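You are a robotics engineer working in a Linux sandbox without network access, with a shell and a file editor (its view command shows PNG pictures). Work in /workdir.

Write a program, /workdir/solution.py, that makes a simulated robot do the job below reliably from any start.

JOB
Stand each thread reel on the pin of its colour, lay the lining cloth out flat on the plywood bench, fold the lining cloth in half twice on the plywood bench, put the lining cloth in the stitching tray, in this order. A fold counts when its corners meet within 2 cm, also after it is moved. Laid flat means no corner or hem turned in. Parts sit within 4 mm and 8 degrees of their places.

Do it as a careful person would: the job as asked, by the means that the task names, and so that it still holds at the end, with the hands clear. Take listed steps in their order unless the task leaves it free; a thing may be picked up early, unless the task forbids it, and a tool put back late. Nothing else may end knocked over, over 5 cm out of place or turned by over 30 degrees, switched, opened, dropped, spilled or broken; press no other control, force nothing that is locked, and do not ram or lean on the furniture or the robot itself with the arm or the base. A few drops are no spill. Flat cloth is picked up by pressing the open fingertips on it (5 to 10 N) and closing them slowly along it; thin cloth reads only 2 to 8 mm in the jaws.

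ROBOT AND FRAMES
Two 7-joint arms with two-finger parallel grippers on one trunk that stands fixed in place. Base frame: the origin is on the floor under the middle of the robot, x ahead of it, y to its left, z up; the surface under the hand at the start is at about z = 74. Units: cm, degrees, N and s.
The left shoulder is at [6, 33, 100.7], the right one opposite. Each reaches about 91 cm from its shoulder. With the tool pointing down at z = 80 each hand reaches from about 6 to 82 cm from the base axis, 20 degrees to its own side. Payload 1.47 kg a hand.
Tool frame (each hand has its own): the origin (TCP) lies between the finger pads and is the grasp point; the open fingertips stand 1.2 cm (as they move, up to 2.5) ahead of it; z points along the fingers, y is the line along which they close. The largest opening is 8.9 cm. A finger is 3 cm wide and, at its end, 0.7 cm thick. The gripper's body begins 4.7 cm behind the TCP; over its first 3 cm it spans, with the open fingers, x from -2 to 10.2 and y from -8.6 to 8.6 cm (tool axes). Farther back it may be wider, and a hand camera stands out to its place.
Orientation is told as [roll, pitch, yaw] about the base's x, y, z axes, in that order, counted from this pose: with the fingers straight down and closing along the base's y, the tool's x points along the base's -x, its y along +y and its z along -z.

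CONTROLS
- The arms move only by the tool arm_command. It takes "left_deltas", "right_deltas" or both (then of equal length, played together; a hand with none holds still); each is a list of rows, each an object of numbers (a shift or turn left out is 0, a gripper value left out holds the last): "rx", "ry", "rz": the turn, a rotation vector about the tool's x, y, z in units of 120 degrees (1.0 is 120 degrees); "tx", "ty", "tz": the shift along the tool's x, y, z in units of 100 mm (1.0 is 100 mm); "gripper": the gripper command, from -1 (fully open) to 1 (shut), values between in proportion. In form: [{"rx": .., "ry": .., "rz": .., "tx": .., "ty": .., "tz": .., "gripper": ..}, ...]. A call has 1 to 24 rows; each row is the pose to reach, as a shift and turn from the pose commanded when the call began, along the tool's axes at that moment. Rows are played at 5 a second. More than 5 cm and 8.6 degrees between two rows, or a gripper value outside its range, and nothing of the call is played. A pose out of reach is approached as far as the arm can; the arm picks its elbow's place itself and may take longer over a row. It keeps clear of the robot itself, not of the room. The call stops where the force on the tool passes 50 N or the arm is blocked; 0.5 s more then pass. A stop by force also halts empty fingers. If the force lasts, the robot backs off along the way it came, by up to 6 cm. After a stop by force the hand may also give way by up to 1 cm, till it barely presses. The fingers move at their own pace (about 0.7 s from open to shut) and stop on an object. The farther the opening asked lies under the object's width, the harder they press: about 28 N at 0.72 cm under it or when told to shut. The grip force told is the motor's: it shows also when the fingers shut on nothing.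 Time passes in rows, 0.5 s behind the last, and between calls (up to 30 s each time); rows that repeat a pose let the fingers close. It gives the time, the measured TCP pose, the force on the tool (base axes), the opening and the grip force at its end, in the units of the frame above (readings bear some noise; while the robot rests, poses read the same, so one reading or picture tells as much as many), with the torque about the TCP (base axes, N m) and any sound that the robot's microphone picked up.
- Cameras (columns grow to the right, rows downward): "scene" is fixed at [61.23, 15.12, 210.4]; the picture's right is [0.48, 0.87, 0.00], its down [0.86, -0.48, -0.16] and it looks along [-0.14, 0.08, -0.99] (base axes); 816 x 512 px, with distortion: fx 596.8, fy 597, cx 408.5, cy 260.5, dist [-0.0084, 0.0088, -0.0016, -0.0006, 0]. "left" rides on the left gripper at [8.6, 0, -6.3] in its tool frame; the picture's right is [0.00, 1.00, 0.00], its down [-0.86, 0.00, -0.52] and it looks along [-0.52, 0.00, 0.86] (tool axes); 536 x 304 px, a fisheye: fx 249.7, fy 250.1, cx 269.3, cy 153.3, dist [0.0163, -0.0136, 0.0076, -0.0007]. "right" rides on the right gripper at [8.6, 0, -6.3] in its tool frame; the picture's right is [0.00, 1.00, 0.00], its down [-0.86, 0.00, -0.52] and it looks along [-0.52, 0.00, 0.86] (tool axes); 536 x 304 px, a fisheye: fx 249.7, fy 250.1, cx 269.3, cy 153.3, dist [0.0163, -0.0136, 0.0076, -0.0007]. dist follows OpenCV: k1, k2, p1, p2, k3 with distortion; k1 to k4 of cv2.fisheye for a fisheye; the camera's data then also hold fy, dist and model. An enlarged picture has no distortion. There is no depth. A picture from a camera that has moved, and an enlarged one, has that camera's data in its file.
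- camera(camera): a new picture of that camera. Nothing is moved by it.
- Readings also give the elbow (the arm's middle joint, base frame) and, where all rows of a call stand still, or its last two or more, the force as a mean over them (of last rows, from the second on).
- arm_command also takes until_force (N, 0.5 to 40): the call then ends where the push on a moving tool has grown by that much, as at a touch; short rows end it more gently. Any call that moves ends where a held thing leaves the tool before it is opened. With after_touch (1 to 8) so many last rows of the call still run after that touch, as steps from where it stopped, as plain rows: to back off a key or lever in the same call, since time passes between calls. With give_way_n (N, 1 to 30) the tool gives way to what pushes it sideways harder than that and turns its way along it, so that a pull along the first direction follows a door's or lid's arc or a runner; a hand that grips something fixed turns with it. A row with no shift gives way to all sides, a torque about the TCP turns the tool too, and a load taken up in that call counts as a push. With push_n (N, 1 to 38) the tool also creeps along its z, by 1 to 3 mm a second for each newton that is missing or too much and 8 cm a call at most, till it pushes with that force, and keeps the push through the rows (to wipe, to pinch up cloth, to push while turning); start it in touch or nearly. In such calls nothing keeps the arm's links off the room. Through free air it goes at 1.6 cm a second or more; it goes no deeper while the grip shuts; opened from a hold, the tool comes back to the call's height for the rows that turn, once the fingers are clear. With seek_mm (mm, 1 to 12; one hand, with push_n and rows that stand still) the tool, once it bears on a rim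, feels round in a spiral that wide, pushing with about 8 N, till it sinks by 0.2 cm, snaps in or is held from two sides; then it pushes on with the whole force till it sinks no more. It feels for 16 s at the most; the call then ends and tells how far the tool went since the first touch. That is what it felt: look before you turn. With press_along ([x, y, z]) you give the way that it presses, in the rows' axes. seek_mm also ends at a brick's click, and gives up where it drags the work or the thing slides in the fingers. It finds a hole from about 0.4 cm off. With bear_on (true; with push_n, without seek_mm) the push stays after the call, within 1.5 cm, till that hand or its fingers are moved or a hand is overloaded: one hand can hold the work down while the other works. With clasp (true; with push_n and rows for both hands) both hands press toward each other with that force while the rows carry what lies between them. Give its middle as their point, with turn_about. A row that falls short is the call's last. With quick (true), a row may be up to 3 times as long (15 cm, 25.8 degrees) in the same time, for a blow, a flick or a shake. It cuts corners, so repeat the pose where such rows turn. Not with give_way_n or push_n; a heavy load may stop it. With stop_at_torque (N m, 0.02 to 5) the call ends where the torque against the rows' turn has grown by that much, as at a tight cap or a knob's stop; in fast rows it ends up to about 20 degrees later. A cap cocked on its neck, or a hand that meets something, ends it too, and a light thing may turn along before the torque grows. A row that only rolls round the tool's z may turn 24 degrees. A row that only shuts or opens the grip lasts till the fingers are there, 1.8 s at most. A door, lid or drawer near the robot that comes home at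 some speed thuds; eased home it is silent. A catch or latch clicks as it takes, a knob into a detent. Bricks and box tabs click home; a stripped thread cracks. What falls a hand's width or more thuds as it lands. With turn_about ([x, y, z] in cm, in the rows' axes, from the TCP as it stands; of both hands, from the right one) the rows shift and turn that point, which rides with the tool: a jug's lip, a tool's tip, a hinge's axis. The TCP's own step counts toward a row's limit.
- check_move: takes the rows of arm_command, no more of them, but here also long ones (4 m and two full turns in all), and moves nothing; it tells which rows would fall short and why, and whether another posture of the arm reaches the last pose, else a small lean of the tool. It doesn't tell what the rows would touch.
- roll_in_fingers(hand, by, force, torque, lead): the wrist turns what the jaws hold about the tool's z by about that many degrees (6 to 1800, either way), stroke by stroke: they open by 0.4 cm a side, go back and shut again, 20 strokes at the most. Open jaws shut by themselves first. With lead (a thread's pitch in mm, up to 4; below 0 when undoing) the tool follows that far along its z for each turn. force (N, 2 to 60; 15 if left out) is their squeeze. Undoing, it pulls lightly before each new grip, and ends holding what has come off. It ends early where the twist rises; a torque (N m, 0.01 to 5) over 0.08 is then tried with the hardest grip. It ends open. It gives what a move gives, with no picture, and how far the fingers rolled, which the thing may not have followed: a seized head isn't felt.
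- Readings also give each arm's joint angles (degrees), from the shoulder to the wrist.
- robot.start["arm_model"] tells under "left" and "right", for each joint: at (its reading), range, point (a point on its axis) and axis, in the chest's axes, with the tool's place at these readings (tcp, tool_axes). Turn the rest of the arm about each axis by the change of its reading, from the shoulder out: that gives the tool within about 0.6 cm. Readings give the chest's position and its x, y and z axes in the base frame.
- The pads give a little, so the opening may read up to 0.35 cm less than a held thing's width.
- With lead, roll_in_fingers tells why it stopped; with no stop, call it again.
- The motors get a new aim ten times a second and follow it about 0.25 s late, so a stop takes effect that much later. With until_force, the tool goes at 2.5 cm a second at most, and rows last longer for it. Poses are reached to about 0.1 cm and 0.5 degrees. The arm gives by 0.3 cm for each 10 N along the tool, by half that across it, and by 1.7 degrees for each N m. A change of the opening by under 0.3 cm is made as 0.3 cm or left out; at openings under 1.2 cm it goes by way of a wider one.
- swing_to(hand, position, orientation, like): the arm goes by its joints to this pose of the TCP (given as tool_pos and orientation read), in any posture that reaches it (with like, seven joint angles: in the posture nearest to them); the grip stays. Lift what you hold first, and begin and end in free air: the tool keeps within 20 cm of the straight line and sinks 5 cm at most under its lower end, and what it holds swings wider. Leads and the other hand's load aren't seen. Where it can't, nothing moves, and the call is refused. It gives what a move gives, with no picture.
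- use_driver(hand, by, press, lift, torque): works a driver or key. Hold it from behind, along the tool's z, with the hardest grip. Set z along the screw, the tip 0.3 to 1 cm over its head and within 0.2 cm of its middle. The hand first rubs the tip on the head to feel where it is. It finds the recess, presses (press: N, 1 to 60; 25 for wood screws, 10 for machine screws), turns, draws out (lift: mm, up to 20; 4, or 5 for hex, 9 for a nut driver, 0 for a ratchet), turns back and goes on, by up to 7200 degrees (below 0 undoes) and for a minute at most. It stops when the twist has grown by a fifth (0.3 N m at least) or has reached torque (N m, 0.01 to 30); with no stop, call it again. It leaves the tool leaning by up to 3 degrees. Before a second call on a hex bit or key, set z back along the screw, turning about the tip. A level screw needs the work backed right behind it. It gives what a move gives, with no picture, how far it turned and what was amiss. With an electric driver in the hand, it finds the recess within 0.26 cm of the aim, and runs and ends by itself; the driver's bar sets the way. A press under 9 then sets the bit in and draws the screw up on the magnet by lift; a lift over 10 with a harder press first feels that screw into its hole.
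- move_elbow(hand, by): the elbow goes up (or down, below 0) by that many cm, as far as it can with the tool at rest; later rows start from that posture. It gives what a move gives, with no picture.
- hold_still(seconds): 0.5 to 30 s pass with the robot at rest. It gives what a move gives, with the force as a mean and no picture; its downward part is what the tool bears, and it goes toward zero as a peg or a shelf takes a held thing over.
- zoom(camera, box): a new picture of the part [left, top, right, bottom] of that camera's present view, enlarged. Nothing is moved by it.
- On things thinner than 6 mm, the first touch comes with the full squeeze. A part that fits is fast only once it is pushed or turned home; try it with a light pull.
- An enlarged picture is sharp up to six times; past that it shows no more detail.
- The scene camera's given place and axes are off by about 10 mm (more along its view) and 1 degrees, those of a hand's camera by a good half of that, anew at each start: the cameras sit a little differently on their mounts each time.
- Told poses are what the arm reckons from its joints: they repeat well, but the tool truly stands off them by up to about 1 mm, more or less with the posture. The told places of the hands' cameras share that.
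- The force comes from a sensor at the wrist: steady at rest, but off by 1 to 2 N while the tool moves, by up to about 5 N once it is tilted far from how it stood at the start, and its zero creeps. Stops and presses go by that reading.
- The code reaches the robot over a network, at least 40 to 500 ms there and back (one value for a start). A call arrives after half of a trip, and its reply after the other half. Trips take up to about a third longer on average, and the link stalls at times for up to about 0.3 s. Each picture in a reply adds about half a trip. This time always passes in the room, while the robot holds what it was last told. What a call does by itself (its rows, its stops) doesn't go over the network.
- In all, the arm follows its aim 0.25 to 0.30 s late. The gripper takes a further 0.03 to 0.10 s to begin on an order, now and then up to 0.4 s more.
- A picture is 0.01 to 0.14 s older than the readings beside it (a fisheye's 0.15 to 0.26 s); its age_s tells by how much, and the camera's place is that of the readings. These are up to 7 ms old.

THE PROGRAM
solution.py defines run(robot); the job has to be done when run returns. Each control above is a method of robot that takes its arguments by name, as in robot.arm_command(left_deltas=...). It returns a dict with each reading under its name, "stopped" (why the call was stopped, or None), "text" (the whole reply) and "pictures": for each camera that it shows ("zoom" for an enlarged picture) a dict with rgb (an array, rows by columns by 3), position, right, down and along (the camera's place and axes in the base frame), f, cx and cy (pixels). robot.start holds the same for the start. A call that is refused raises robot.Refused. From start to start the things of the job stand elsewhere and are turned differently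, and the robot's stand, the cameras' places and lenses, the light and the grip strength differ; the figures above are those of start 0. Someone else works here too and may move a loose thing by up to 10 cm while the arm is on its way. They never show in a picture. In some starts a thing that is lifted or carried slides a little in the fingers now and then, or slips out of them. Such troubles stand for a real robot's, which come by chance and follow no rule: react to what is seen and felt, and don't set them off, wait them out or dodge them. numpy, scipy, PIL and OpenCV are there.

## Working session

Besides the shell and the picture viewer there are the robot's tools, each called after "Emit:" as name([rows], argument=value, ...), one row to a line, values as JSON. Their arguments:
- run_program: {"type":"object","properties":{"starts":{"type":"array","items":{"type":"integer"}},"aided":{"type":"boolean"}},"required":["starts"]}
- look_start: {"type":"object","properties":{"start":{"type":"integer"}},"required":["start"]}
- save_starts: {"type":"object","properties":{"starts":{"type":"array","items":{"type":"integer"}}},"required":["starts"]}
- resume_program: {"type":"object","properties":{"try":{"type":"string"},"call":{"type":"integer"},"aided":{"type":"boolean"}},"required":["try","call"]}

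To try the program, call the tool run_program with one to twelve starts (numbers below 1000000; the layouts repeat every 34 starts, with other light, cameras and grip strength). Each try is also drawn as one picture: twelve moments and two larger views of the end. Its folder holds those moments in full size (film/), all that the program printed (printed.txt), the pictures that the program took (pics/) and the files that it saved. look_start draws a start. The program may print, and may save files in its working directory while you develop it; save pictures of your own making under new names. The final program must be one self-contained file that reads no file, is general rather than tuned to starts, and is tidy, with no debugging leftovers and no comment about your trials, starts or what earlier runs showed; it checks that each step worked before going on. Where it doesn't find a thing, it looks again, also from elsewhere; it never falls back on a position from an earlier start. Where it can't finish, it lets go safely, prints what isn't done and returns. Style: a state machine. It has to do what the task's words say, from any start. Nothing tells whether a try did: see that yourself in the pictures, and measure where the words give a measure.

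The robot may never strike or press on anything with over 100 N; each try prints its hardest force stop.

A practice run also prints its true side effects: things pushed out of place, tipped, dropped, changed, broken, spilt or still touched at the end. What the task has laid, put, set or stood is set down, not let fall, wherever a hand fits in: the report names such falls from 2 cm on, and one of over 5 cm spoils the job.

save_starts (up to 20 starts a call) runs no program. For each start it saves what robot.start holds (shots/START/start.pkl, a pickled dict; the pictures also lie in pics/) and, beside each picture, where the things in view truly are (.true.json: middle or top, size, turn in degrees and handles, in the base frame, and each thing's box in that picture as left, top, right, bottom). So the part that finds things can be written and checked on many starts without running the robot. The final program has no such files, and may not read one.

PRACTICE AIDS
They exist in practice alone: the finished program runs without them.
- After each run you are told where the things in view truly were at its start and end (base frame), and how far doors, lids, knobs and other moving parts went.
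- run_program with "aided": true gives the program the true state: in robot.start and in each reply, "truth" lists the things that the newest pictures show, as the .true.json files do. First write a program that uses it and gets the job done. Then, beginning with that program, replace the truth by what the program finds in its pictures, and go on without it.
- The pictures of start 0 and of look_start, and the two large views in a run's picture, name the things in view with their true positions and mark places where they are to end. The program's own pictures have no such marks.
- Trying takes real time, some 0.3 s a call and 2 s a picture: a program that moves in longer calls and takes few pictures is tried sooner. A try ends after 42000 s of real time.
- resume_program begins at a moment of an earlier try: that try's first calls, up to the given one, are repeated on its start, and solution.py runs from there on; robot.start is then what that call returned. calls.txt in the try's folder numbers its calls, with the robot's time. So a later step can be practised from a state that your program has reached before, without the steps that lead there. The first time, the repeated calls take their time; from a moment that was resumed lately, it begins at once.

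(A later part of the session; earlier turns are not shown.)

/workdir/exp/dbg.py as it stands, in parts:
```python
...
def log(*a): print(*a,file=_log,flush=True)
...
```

```bash
cd /workdir; grep -A9 "def letting_go" runs/011_start10/solution.py; grep -A9 "def let_cloth_go" runs/011_start10/solution.py; cat dev/cs.py dev/dry.py dev/dry4.py | cut -c1-220; sed -n 1,200p dev/looks.py | cut -c1-200
```

```text
    def letting_go(self, hand, spot, heading, lean, ahead, z=LETTING_Z):
        """The poses to put a held edge down at a spot, stroke it out ahead and leave it."""
        down = self.body.arm[hand].reaching(at(spot, z), heading, lean)
        opened = down.touching(at(spot + LETTING_OPENING / 2 * ahead, z), LETTING_OPENING)
        stroked = opened.shifted(3.5 * ahead)
        return [down, opened, stroked, stroked.shifted(-3.0 * ahead).at_height(TRAVEL_Z)]

    def let_cloth_go(self, poses):
        """Follows the last poses of letting_go, a list for each hand."""
        opened, stroked, clear = ({hand: keys[k] for hand, keys in poses.items()} for k in (-3, -2, -1))
    def let_cloth_go(self, poses):
        """Follows the last poses of letting_go, a list for each hand."""
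        opened, stroked, clear = ({hand: keys[k] for hand, keys in poses.items()} for k in (-3, -2, -1))
        self.holding = []
        self.body.move({**opened, "open": dict.fromkeys(poses, LETTING_OPENING), "speed": 3.0},
                       {**stroked, "speed": 6.0}, {hand: pose.raised(3.0) for hand, pose in stroked.items()}, clear)

    def approach(self, routes):
        for hand in set(HANDS) - {route.hand for route in routes}:
            self.place.park(hand)
"""cloth story: cs.py NNN [starts]"""
import sys,re,glob,numpy as np,itertools,ast
def meet(C,f):
    d=lambda i,j:np.linalg.norm(C[i]-C[j])
    if f==1: return '/'.join(f'{x:.1f}' for x in min([(d(0,1),d(2,3)),(d(0,3),d(1,2))],key=sum))
    return f'{max(d(i,j) for i,j in itertools.combinations(range(4),2)):.1f}'
for d in sorted(glob.glob(f'/workdir/runs/{sys.argv[1]}_start*'),key=lambda d:int(d.split('start')[-1])):
    if len(sys.argv)>2 and d.split('start')[-1] not in sys.argv[2:]: continue
    o=[];on=0;n=0;t=''
    for l in open(d+'/log.txt'):
        m=re.match(r'  #(\d+)(?: \[([\d.]+)s real (\d+))?',l)
        if m:
            n=m.group(1)
            if m.group(2): t=f'{float(m.group(2)):.0f}s/{m.group(3)}'
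        if l.startswith('STATE begin_cloth'): on=1; o.append(f'[{t}]'); continue
        if not on: continue
        if l.startswith('STATE'):
            s=l.split()[1]
            if s not in('look_at_cloth','lay_cloth'): o.append(s.replace('_cloth','').upper() if s!='lift_cloth' else 'L')
        elif l.startswith('  PINCH') and 'layers 1 ridge False' not in l: o.append('w'+l.split()[-1])
        elif l.startswith('SETBACK'): o.append(f'!#{n}({l[8:].strip()[:48]})')
        elif l.startswith(('CRASH','WATCHDOG')): o.append(l.strip()[:8])
        elif l.startswith('  LOOK'):
            m=re.search(r'area (\d+).*uneven ([\d.]+) folds (\w+)',l); s=f'<{n} a{m.group(1)} u{m.group(2)} f{m.group(3)[0]}'
            k=re.search(r'\(([\d.]+), (\[\[.*\]\])\)',l)
            if k and o[-1][0]=='w':
                C=np.array(ast.literal_eval(k.group(2))); s+=' M'+meet(C,1 if float(k.group(1))>.38 else 2)
            elif k and m.group(3)=='0': s+=' z'+','.join(f'{p[2]-74.1:.1f}' for p in ast.literal_eval(k.group(2)))
            o.append(s+'>')
    print(d.split('start')[-1]+':',' '.join(o),f'[{t}]')
"""runs solution.py's fold state on a kinematic mock with a fake flat cloth"""
from mock import *
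import mock
os.makedirs('/workdir/tmp/dry',exist_ok=True); os.chdir('/workdir/tmp/dry')
G={'__name__':'__main__'}; exec(compile(open('/workdir/solution.py').read(),'solution.py','exec'),G)
class M(Mock):
    def reply(s): return {**s.r,'text':'','pictures':{}}
    def swing_to(s,**a): Mock.swing_to(s,**a); s.fix(); return s.reply()
    def fix(s):
        for k,v in s.r.items():
            if isinstance(v,np.ndarray): s.r[k]=v.tolist()
    def hold_still(s,seconds): return s.reply()
    def camera(s,camera): return {**s.reply(),'pictures':s.start['pictures']}
    def arm_command(s,**a):
        for h in HANDS:
            q=np.array([s.r[h+'_joint angles']],float); arm=s.arm[h]; p,A=arm.tool(*arm.links(q))
            for r in a.get(h+'_deltas',[]):
                for _ in range(6): q,_m=arm.step_toward(q,p+A@(10*np.array([r['tx'],r['ty'],r['tz']])),A@turning(120*np.array([r['rx'],r['ry'],r['rz']])))
                if 'gripper' in r: s.r[h+'_width']=max(s.held,(1-r['gripper'])*4.45)
            s.set(h,q[0])
        s.fix(); return s.reply()
def dry_job(n,held=.2):
    m=M(n); m.held=held; j=G['Job'](m); p=j.place; _,_,q=true_job(n)
    p.tray,p.board,p.seated=q.tray,q.board,set(COLOURS); p.corner=np.array(thing(m.T,'plywood bench')[0]['top'][:2])-[39.5,58.25];p.doubt=0
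    f=j.places_to_lay(37.1)[0]; C=at(f.place([[0,18.5],[0,-18.5],[43,-18.5],[43,18.5]]),74.1)
    m.r['truth']=[dict(name='lining cloth',own_corners=C.tolist(),lies_open=1,top_z=74.3)]
    return m,j,p,C
if __name__=='__main__':
    m,j,p,C=dry_job(1); print(j.fold_cloth()); print(open('trials.jsonl').read()[:900])
"""lift+lay / smooth on recorded looks: dry4.py NNN starts"""
from dry import *
from lib import run_views
for st in sys.argv[2:]:
    run=f'{sys.argv[1]}_start{st}'; V=run_views(run)
    for l in open(f'/workdir/runs/{run}/log.txt'):
        mm=re.match(r'  LOOK #(\d+) area (\d+)',l)
        if not mm: continue
        n=max(k for k in V.ns if k<=int(mm.group(1)) and V.J[k]['control']=='zoom'); v=V[n]
        m,j,p,C=dry_job(int(st)%34); t0=time.process_time()
        for h in HANDS: p.park(h)
        g=Grid((15,-70),(105,70),.5); Q=g.points(74.2); Q=Q[largest_patch(cloth_share(v.tones_at(Q))>.5)][:,:2]
        j.cloth=G['Outline'](v,Q.min(0)-4,Q.max(0)+4); out=[st,n,mm.group(2)]
        try:
            if j.nearly_flat():
                S=list(j.smoothing()); k=G['_n'][0]; sp=[]; j.spread=lambda g:sp.append(g); j.smooth_cloth(); del j.spread
                out.append(f'smooth {len(sp)}/{len(S)} '+' '.join(f'{bearing(s.sweep):.0f}:{s.opening:.0f}' for s in S))
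                for h in HANDS: p.park(h)
            at_=j.body.attempt
            def att(*legs,**o):
                if o.get('until_force')==2.5: legs=[{h:j.body.pose(h).shifted([0,SIDE[h]*2.]) for h in HANDS}]
                return at_(*legs,**o)
            j.body.attempt=att
            j.lift_cloth(); out.append('lift '+' '.join(f'{bearing(g[0].sweep):.0f}' for g in j.holding.values()))
            j.spread=lambda g:out.append('lay '+' '.join(f'{x[0].spot.round()} {bearing(x[0].sweep):.0f} t{length(x[1].lean):.0f}' for x in g.values())); j.lay_cloth()
        except G['Setback'] as e: out.append(repr(e))
        print(*out,f'{time.process_time()-t0:.0f}s',sep=' | ',flush=True)
"""montage of the outline pictures: looks.py NNN starts... [min=area]"""
from lib import *
from PIL import Image
args=[a for a in sys.argv[2:] if '=' not in a]; kw=dict(a.split('=') for a in sys.argv[2:] if '=' in a)
S=int(kw.get('size',330)); C=int(kw.get('cols',6)); ims=[]
for d in sorted(glob.glob(f'/workdir/runs/{sys.argv[1]}_start*'),key=lambda d:int(d.split('start')[-1])):
    run=os.path.basename(d); st=run.split('start')[-1]
    if args and st not in args: continue
    V=None
    for l in open(d+'/log.txt'):
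        m=re.match(r'  LOOK #(\d+) area (\d+).*uneven ([\d.]+) folds (\w+)',l)
        if not m: continue
        if 'f' in kw and m.group(4)[0] not in kw['f'] and int(m.group(2))<int(kw.get('min',9999)): continue
        V=V or run_views(run); n=max(k for k in V.ns if k<=int(m.group(1)) and V.J[k]['control']=='zoom'); v=V[n]
        g=Grid((15,-70),(105,70),.5); P=g.points(74.2); P=P[largest_patch(cloth_share(v.tones_at(P))>.5)][:,:2]
        c=(P.min(0)+P.max(0))/2; h=(P.max(0)-P.min(0)).max()/2+3
        g=Grid(c-h,c+h,2*h/S); px=np.nan_to_num(v.pixels(g.points(74.2)),nan=-5).astype(np.float32)
        im=cv2.remap(v.rgb,px,None,cv2.INTER_LINEAR)[:S,:S].copy()
        for t in V.J[n].get('truth',[]):
            if t['name']=='lining cloth':
                for p in t['own_corners']: cv2.circle(im,tuple(((np.array(p[:2])-g.low)/g.cell).astype(int)[::-1].tolist()),3,(0,255,255),1)
        im=np.ascontiguousarray(im[::-1,::-1]); cv2.putText(im,f'{st}#{n} f{m.group(4)[0]} u{m.group(3)}',(3,14),0,.5,(0,0,255),1); ims.append(im)
ims=ims[int(kw.get('skip',0)):][:int(kw.get('n',30))]
while len(ims)%C: ims.append(ims[0]*0)
Image.fromarray(np.vstack([np.hstack(ims[i:i+C]) for i in range(0,len(ims),C)])).save('/workdir/tmp/a.png'); print(len(ims))
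```

```bash
cd /workdir/dev; cat > sp.py <<'E'
import re,glob,sys,numpy as np
rows=[]
for d in sorted(glob.glob(f'/workdir/runs/{sys.argv[1]}_start*')):
    st=None;C=None;cur=None
    for l in open(d+'/log.txt'):
        if l.startswith('STATE'): st=l.split()[1]
        if l.startswith('      C '):
            C=np.array([[float(x) for x in p.split(',')] for p in l.split()[1:5]])
            if cur:
                cur['n']+=1
                if cur['n']==2:
                    k=np.argmin(np.linalg.norm(cur['C'][:,:2]-cur['tip'],axis=1)); dv=C[k,:2]-cur['C'][k,:2]
                    others=np.linalg.norm(np.delete(C-cur['C'],k,0)[:,:2],axis=1).min()
                    rows.append((cur['C'][k,2],np.linalg.norm(cur['C'][k,:2]-cur['tip']),-dv@cur['w'],C[k,2],cur['op'],cur['F'],others)); cur=None
        m=re.match(r'  SPREAD \w+ spot \[(.*?)\] in (-?\d+) open ([\d.]+) F ([\d.]+)',l)
        if m and st=='smooth_cloth':
            s=np.array(m.group(1).split(),float); a=np.radians(float(m.group(2))); w=np.array([np.cos(a),np.sin(a)]); op=float(m.group(3))
            cur=dict(C=C,w=w,tip=s-op*w,op=op,F=float(m.group(4)),n=0)
R=np.array(rows)
for name,m in(('low z<=74.1',R[:,0]<=74.11),('74.2-74.5',(R[:,0]>74.11)&(R[:,0]<74.55)),('high',R[:,0]>74.55)):
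    print(name,m.sum()); X=R[m]; X=X[np.argsort(X[:,1])]
    print('  '.join(f'{r[1]:.1f}:{r[2]:+.1f}'+(f'^{r[3]-74.1:.1f}' if r[3]>74.25 else '') for r in X))
E
python sp.py 014
```

```text
low z<=74.1 85
0.3:+0.3  0.5:+0.0  0.5:+0.0  0.5:+1.5  0.5:+1.6  0.6:-0.1  0.7:+1.4  0.7:+1.2  0.8:+3.0  1.0:+0.3  1.1:+0.2  1.1:+1.0  1.1:+2.0  1.3:+0.3  1.3:-0.2  1.4:+0.2  1.6:+3.3  2.0:+2.9  2.0:+1.9  2.6:+7.2  2.8:+7.1  2.9:+4.0  3.0:+0.3  3.1:+4.1^0.2  3.1:+1.3  3.2:+4.3  3.4:+3.7  3.6:+0.8^0.2  3.6:+5.1  3.6:+3.8  3.7:+4.3  3.7:+1.7  3.8:+3.0  4.1:+0.5  4.2:-0.1  4.3:+1.6  4.3:-0.0  4.4:+6.9  4.5:+3.4  4.5:+1.8  4.6:+5.7  4.7:+5.0  4.7:+4.7  4.7:+3.9  4.8:+5.4  4.9:+4.1  5.0:+6.1  5.0:+4.3  5.4:+3.5  5.5:+0.2  5.6:+5.4  5.7:+4.4  5.7:+0.9^0.3  5.8:+4.7  5.8:+6.1  5.9:+0.2  6.1:-0.2  6.2:+0.0  6.2:+0.0  6.4:-0.0  6.6:+4.3  6.6:+0.2  6.8:+0.3  6.8:+5.5  7.0:+0.9  7.0:+3.1  7.0:+5.0  7.0:+0.3  7.0:+0.6  7.2:+0.4  7.3:-0.1  7.5:+0.0  7.5:+2.2  7.6:+0.8  7.7:+0.9  8.0:-0.2  8.1:+1.1  8.3:+1.2  8.7:+0.0  9.6:+0.8  9.9:+1.7  10.1:+0.0  10.5:+0.1  10.7:+0.1  14.3:+0.3^0.2
74.2-74.5 25
0.7:+0.6  0.8:+2.2  0.9:+1.8^0.2  1.2:+0.9  1.7:+2.4  1.9:+0.4  2.0:+2.3  2.0:+1.1^0.3  2.0:+2.7^0.2  2.0:+0.5  2.8:+5.1  3.0:+0.1^0.3  3.2:+0.3^0.2  3.5:+0.1^0.5  4.3:+0.5^0.3  5.2:+0.0^0.2  5.7:+0.5^0.3  5.7:-0.1^0.3  5.9:-0.2  6.0:-0.4^0.4  6.3:+0.8^0.2  6.5:+2.5  6.9:+0.0^0.2  7.8:+0.0  10.3:+0.6
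high 24
0.8:+1.8^0.9  1.1:+2.2^1.1  1.5:+0.4^0.3  1.7:+3.8^0.5  1.8:+2.7^0.7  2.1:+2.3^0.2  3.2:+2.5^0.2  3.2:+1.3  3.3:+0.1^0.6  3.5:+6.8  3.6:+5.6  4.3:+0.8^0.6  4.4:+0.3^0.8  4.4:+3.8^1.2  4.6:+1.1^1.4  5.5:+5.9^0.2  6.0:-0.2^0.8  6.7:+7.8  7.5:-0.1^0.9  8.7:+0.1^1.1  9.0:+0.3^1.4  9.2:+8.5^0.6  9.5:+0.0^1.8  11.4:-0.3^1.2
```

View /workdir/start0/pics/000_right.png

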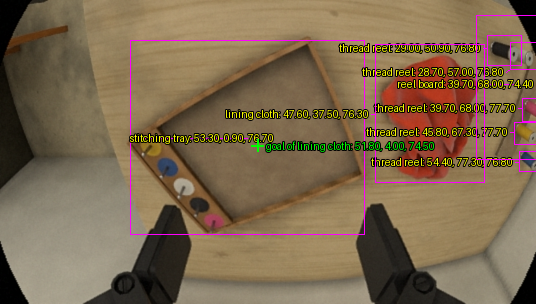

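```bash
cd /workdir; ls exp; grep -l "push_n" runs/01[0-3]*/log.txt | head; grep -h -A2 "push_n" runs/01[0-3]*/log.txt | cut -c1-230 | head -20; cat exp/x4.py; cat dev/mkres.py; cat dev/ed.py; cat dev/dry3.py | cut -c1-200
```

```text
dbg.py
e1.py
e2.py
e3.py
quick.py
reelonly.py
res.py
x1.py
x2.py
x3.py
x4.py

LIMIT[:]=[900,400]
def ridge(j,hand,spot,sweep,opening,force,layers=1,n=10,heading=None,tilt=0,first=True):
    b=j.body; p=Pinch(np.array(spot),np.array(sweep),opening,layers,True,force)
    turn=b.arm[hand].unwound(Pose.tilted(at(spot,74),bearing(sweep)+90 if heading is None else heading,tilt))
    if first: j.place.go(b.best_route(hand,[(0,[p.pose(turn,opening,88)])],5.,j.place.furniture()))
    b.move({hand:p.pose(turn,opening,77),'open':{hand:opening}},{hand:p.pose(turn,opening,75),'speed':10.},{hand:p.pose(turn,opening,74),'speed':3.})
    z=74+ARM_GIVE*(b.force(hand)[2]-force)
    b.move({hand:p.pose(turn,opening,z),'speed':2.}); F=[b.force(hand)[2]]
    os_=np.linspace(opening,0,n+1); h=n//2
    b.play({hand:[(p.pose(turn,o,z),o) for o in os_[1:h+1]]}); F.append(b.force(hand)[2]); j.place.look(hand)
    b.play({hand:[(p.pose(turn,o,z if o>1. else 74.),o) for o in [*os_[h+1:],0,0]]}); F.append(b.force(hand)[2]); j.place.look(hand)
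    return p,turn,z,F
def unridge(j,hand,p,turn,z,n=8):
    b=j.body
    b.play({hand:[(p.pose(turn,o,z),o) for o in np.linspace(0,p.opening,n)]+[(p.pose(turn,p.opening,z+u),p.opening) for u in(0,.5,3)]})
def experiment(name,j):
    b=j.body
    if name!='011_10:98': return
    for k,(pos,opening,force) in enumerate(((.5,6.5,11),(.25,6.5,18),(.75,8.5,11))):
        C=CT(j); o=np.argsort(C[:,1]); a,c=C[o[:2],:2].mean(0),C[o[2:],:2].mean(0); u=unit(c-a)
        p,turn,z,F=ridge(j,'left',a+pos*(c-a)+2*across(u),u,opening,force,2,heading=bearing(u)-90,first=not k)
        print(opening,force,'F',F,'w',b.opening('left'),'moved',((CT(j)-C)[o,:2]@u))
        unridge(j,'left',p,turn,z); print('   back',((CT(j)-C)[o,:2]@u))
"""mkres.py run:call ... -> exp/res.py with the calibrations of those moments"""
import sys,json
M={}
for a in sys.argv[1:]:
    run,n=a.split(':'); D='/workdir/runs/'+run.replace('_','_start')
    J={j['n']:j for j in map(json.loads,open(D+'/joints.jsonl'))}
    k=max(i for i in J if i<=int(n) and 'left_width' in J[i])
    M[a]=dict(json.load(open(D+'/calib.json')),t=J[k]['time_s'])
open('/workdir/exp/res.py','w').write('\nMOMENTS='+repr(M)+'''
class _Proxy:
    def __init__(s,r,start): s._r,s.start=r,start
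    def __getattr__(s,k): return getattr(s._r,k)
def resumed(robot):
    st=dict(robot.start); st.update(robot.hold_still(seconds=.5)); pics={}
    for c in('left','right','scene'):
        r=robot.camera(camera=c); pics[c]=r['pictures'][c]
    st['pictures']=pics; st['truth']=r.get('truth',[])
    name=min(MOMENTS,key=lambda k:abs(MOMENTS[k]['t']+2-st['time_s'])); M=MOMENTS[name]; log('MOMENT',name,st['time_s'])
    global find_bench,_t0
    _t0=_time.time()
    fb=find_bench; find_bench=lambda v:np.array(M['corner'])
    j=Job(_Proxy(robot,st)); p=j.place; find_bench=fb
    for c,(e,w) in M['cams'].items(): p.cameras[c].error=np.array(e); p.cameras[c].wood=np.array(w,np.float32)
    p.doubt=0.; p.tray=Frame(np.array(M['tray'][:2]),M['tray'][2]); p.board=M['board'] and Frame(np.array(M['board'][:2]),M['board'][2])
    for t in truth(j.body,'stitching tray'):
        if 'centre' in t and length(np.array(t['centre'][:2])-p.tray.centre)>1.5: log('TRAY MOVED',t)
    for c,t in zip(COLOURS,truth(j.body,'thread reel')):
        if t['centre'][2]>78.5: p.seated=set(COLOURS)
        else: p.standing[c]=np.array(t['centre'])+[0,0,2.8]
    _json.dump({k:v for k,v in M.items() if k!='t'},open('calib.json','w'))
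    j.begin_cloth(); _cloth[0]=1
    return name,j
def CT(j): return np.array(cloth_truth(j.body)['own_corners'])
def run(robot):
    try: experiment(*resumed(robot))
    except _Watchdog: print('WATCHDOG')
    except Exception: log('CRASH',_tb.format_exc()); print(_tb.format_exc()[-600:])
''')
def sub(f,a,b,c=1):
    f='/workdir/'+f; s=open(f).read(); assert a in s,(f,a); open(f,'w').write(s.replace(a,b,c))
def cut(f,a,b,new):
    f='/workdir/'+f; s=open(f).read(); i=s.index(a); j=s.index(b,i) if b else len(s); open(f,'w').write(s[:i]+new+s[j:])
from dry import *
import types
for n in map(int,sys.argv[1:]):
    m,j,p,C=dry_job(n,.4); C=C[:,:2]; out=[n]; t0=time.process_time()
    j.cloth=types.SimpleNamespace(corners=C); j.folds=0
    for h in HANDS: p.park(h)
    try:
        pass
        for f in (0,1):
            for h in HANDS: p.park(h)
            pr,R=j.plan_fold(C,f)
            if not R: out.append('NOFOLD'); break
            j.plan_fold=lambda *a:(pr,R); j.fold_cloth(); del j.plan_fold
            a,b=[r.keys[-3].tips[:2] for r in R]; half=length(a-b)/2+2; hang=R[0].keys[2].tips[2]-75
            C=Frame((a+b)/2,bearing(j.fold_way)).place([(-1.5,-half),(hang-1.5,-half),(hang-1.5,half),(-1.5,half)])
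            out.append(f'f{f} {pr:.0f} in{bearing(R[0].note[0].sweep):.0f} way{bearing(j.fold_way):.0f} {2*half:.0f}x{hang:.0f}')
            j.cloth.corners=C; j.folds=f+1
        else:
            for h in HANDS: p.park(h)
            r=j.carry_route(C,j.fold_way); out.append(f'carry {r and (r.hand,round(r.price))}'); j.carry_cloth()
    except G['Setback'] as e: out.append(repr(e))
    print(*out,f'{time.process_time()-t0:.0f}s',sep=' | ',flush=True)
```

```bash
cd /workdir; grep -h "TRIAL\|PINCH\|      C " runs/012_start10/log.txt runs/013_start10/log.txt | cut -c1-170 | head -50
```

```text
      C 54.9,32.6,74.7 55.7,-4.6,74.1 55.8,-4.9,74.1 55.2,32.2,75.0 0.51 75.0
      C 54.9,32.6,74.7 55.7,-4.6,74.1 55.8,-4.9,74.1 55.2,32.1,75.0 0.51 75.0
      C 56.4,30.4,74.6 57.3,-2.5,74.1 57.4,-2.7,74.1 56.8,29.8,74.9 0.48 76.1
      C 56.7,30.0,74.6 57.3,-2.4,74.1 57.5,-2.5,74.1 57.1,29.2,74.9 0.48 76.3
      C 54.9,32.6,74.7 55.7,-4.6,74.1 55.8,-4.9,74.1 55.2,32.2,75.0 0.51 75.0
      C 54.9,32.6,74.7 55.7,-4.6,74.1 55.8,-4.9,74.1 55.2,32.1,75.0 0.51 75.0
      C 56.4,30.5,74.7 57.0,-3.0,74.1 57.1,-3.3,74.1 56.7,29.9,74.9 0.49 76.0
      C 56.7,29.9,74.7 57.4,-2.3,74.1 57.6,-2.3,74.1 57.1,28.6,74.7 0.47 76.1
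      C 56.1,30.9,74.6 57.1,-2.7,74.1 57.3,-2.8,74.1 56.5,30.0,75.1 0.49 76.1
      C 56.1,30.9,74.6 57.2,-2.8,74.1 57.4,-2.8,74.1 56.4,30.0,75.1 0.49 76.1
      C 56.1,30.9,74.6 57.2,-2.8,74.1 57.5,-2.9,74.1 56.4,30.0,75.1 0.49 76.0
      C 56.1,31.5,74.7 57.9,-1.2,74.1 58.2,-1.2,74.3 56.4,30.6,75.2 0.47 76.5
      C 56.0,31.6,74.7 57.9,-0.3,74.1 58.5,0.1,74.3 56.5,30.8,75.1 0.47 76.8
      C 56.0,31.6,74.7 58.0,-0.1,74.1 58.4,0.0,74.1 56.5,30.7,75.0 0.47 76.7
      C 56.1,31.5,74.7 58.0,-0.1,74.1 58.4,0.0,74.1 56.6,30.7,75.0 0.47 76.7
      C 56.1,31.5,74.8 58.0,-0.1,74.1 58.4,0.0,74.1 56.6,30.6,75.1 0.47 76.7
      C 56.6,29.5,74.8 58.5,-1.6,74.1 58.8,-1.6,74.1 57.2,28.6,74.7 0.47 77.1
      C 56.6,27.8,75.2 58.6,-1.9,74.1 58.9,-1.9,74.1 56.9,27.0,74.9 0.46 77.5
      C 56.3,30.6,74.9 58.6,-1.8,74.1 58.9,-1.9,74.1 56.6,29.6,74.7 0.47 76.4
```

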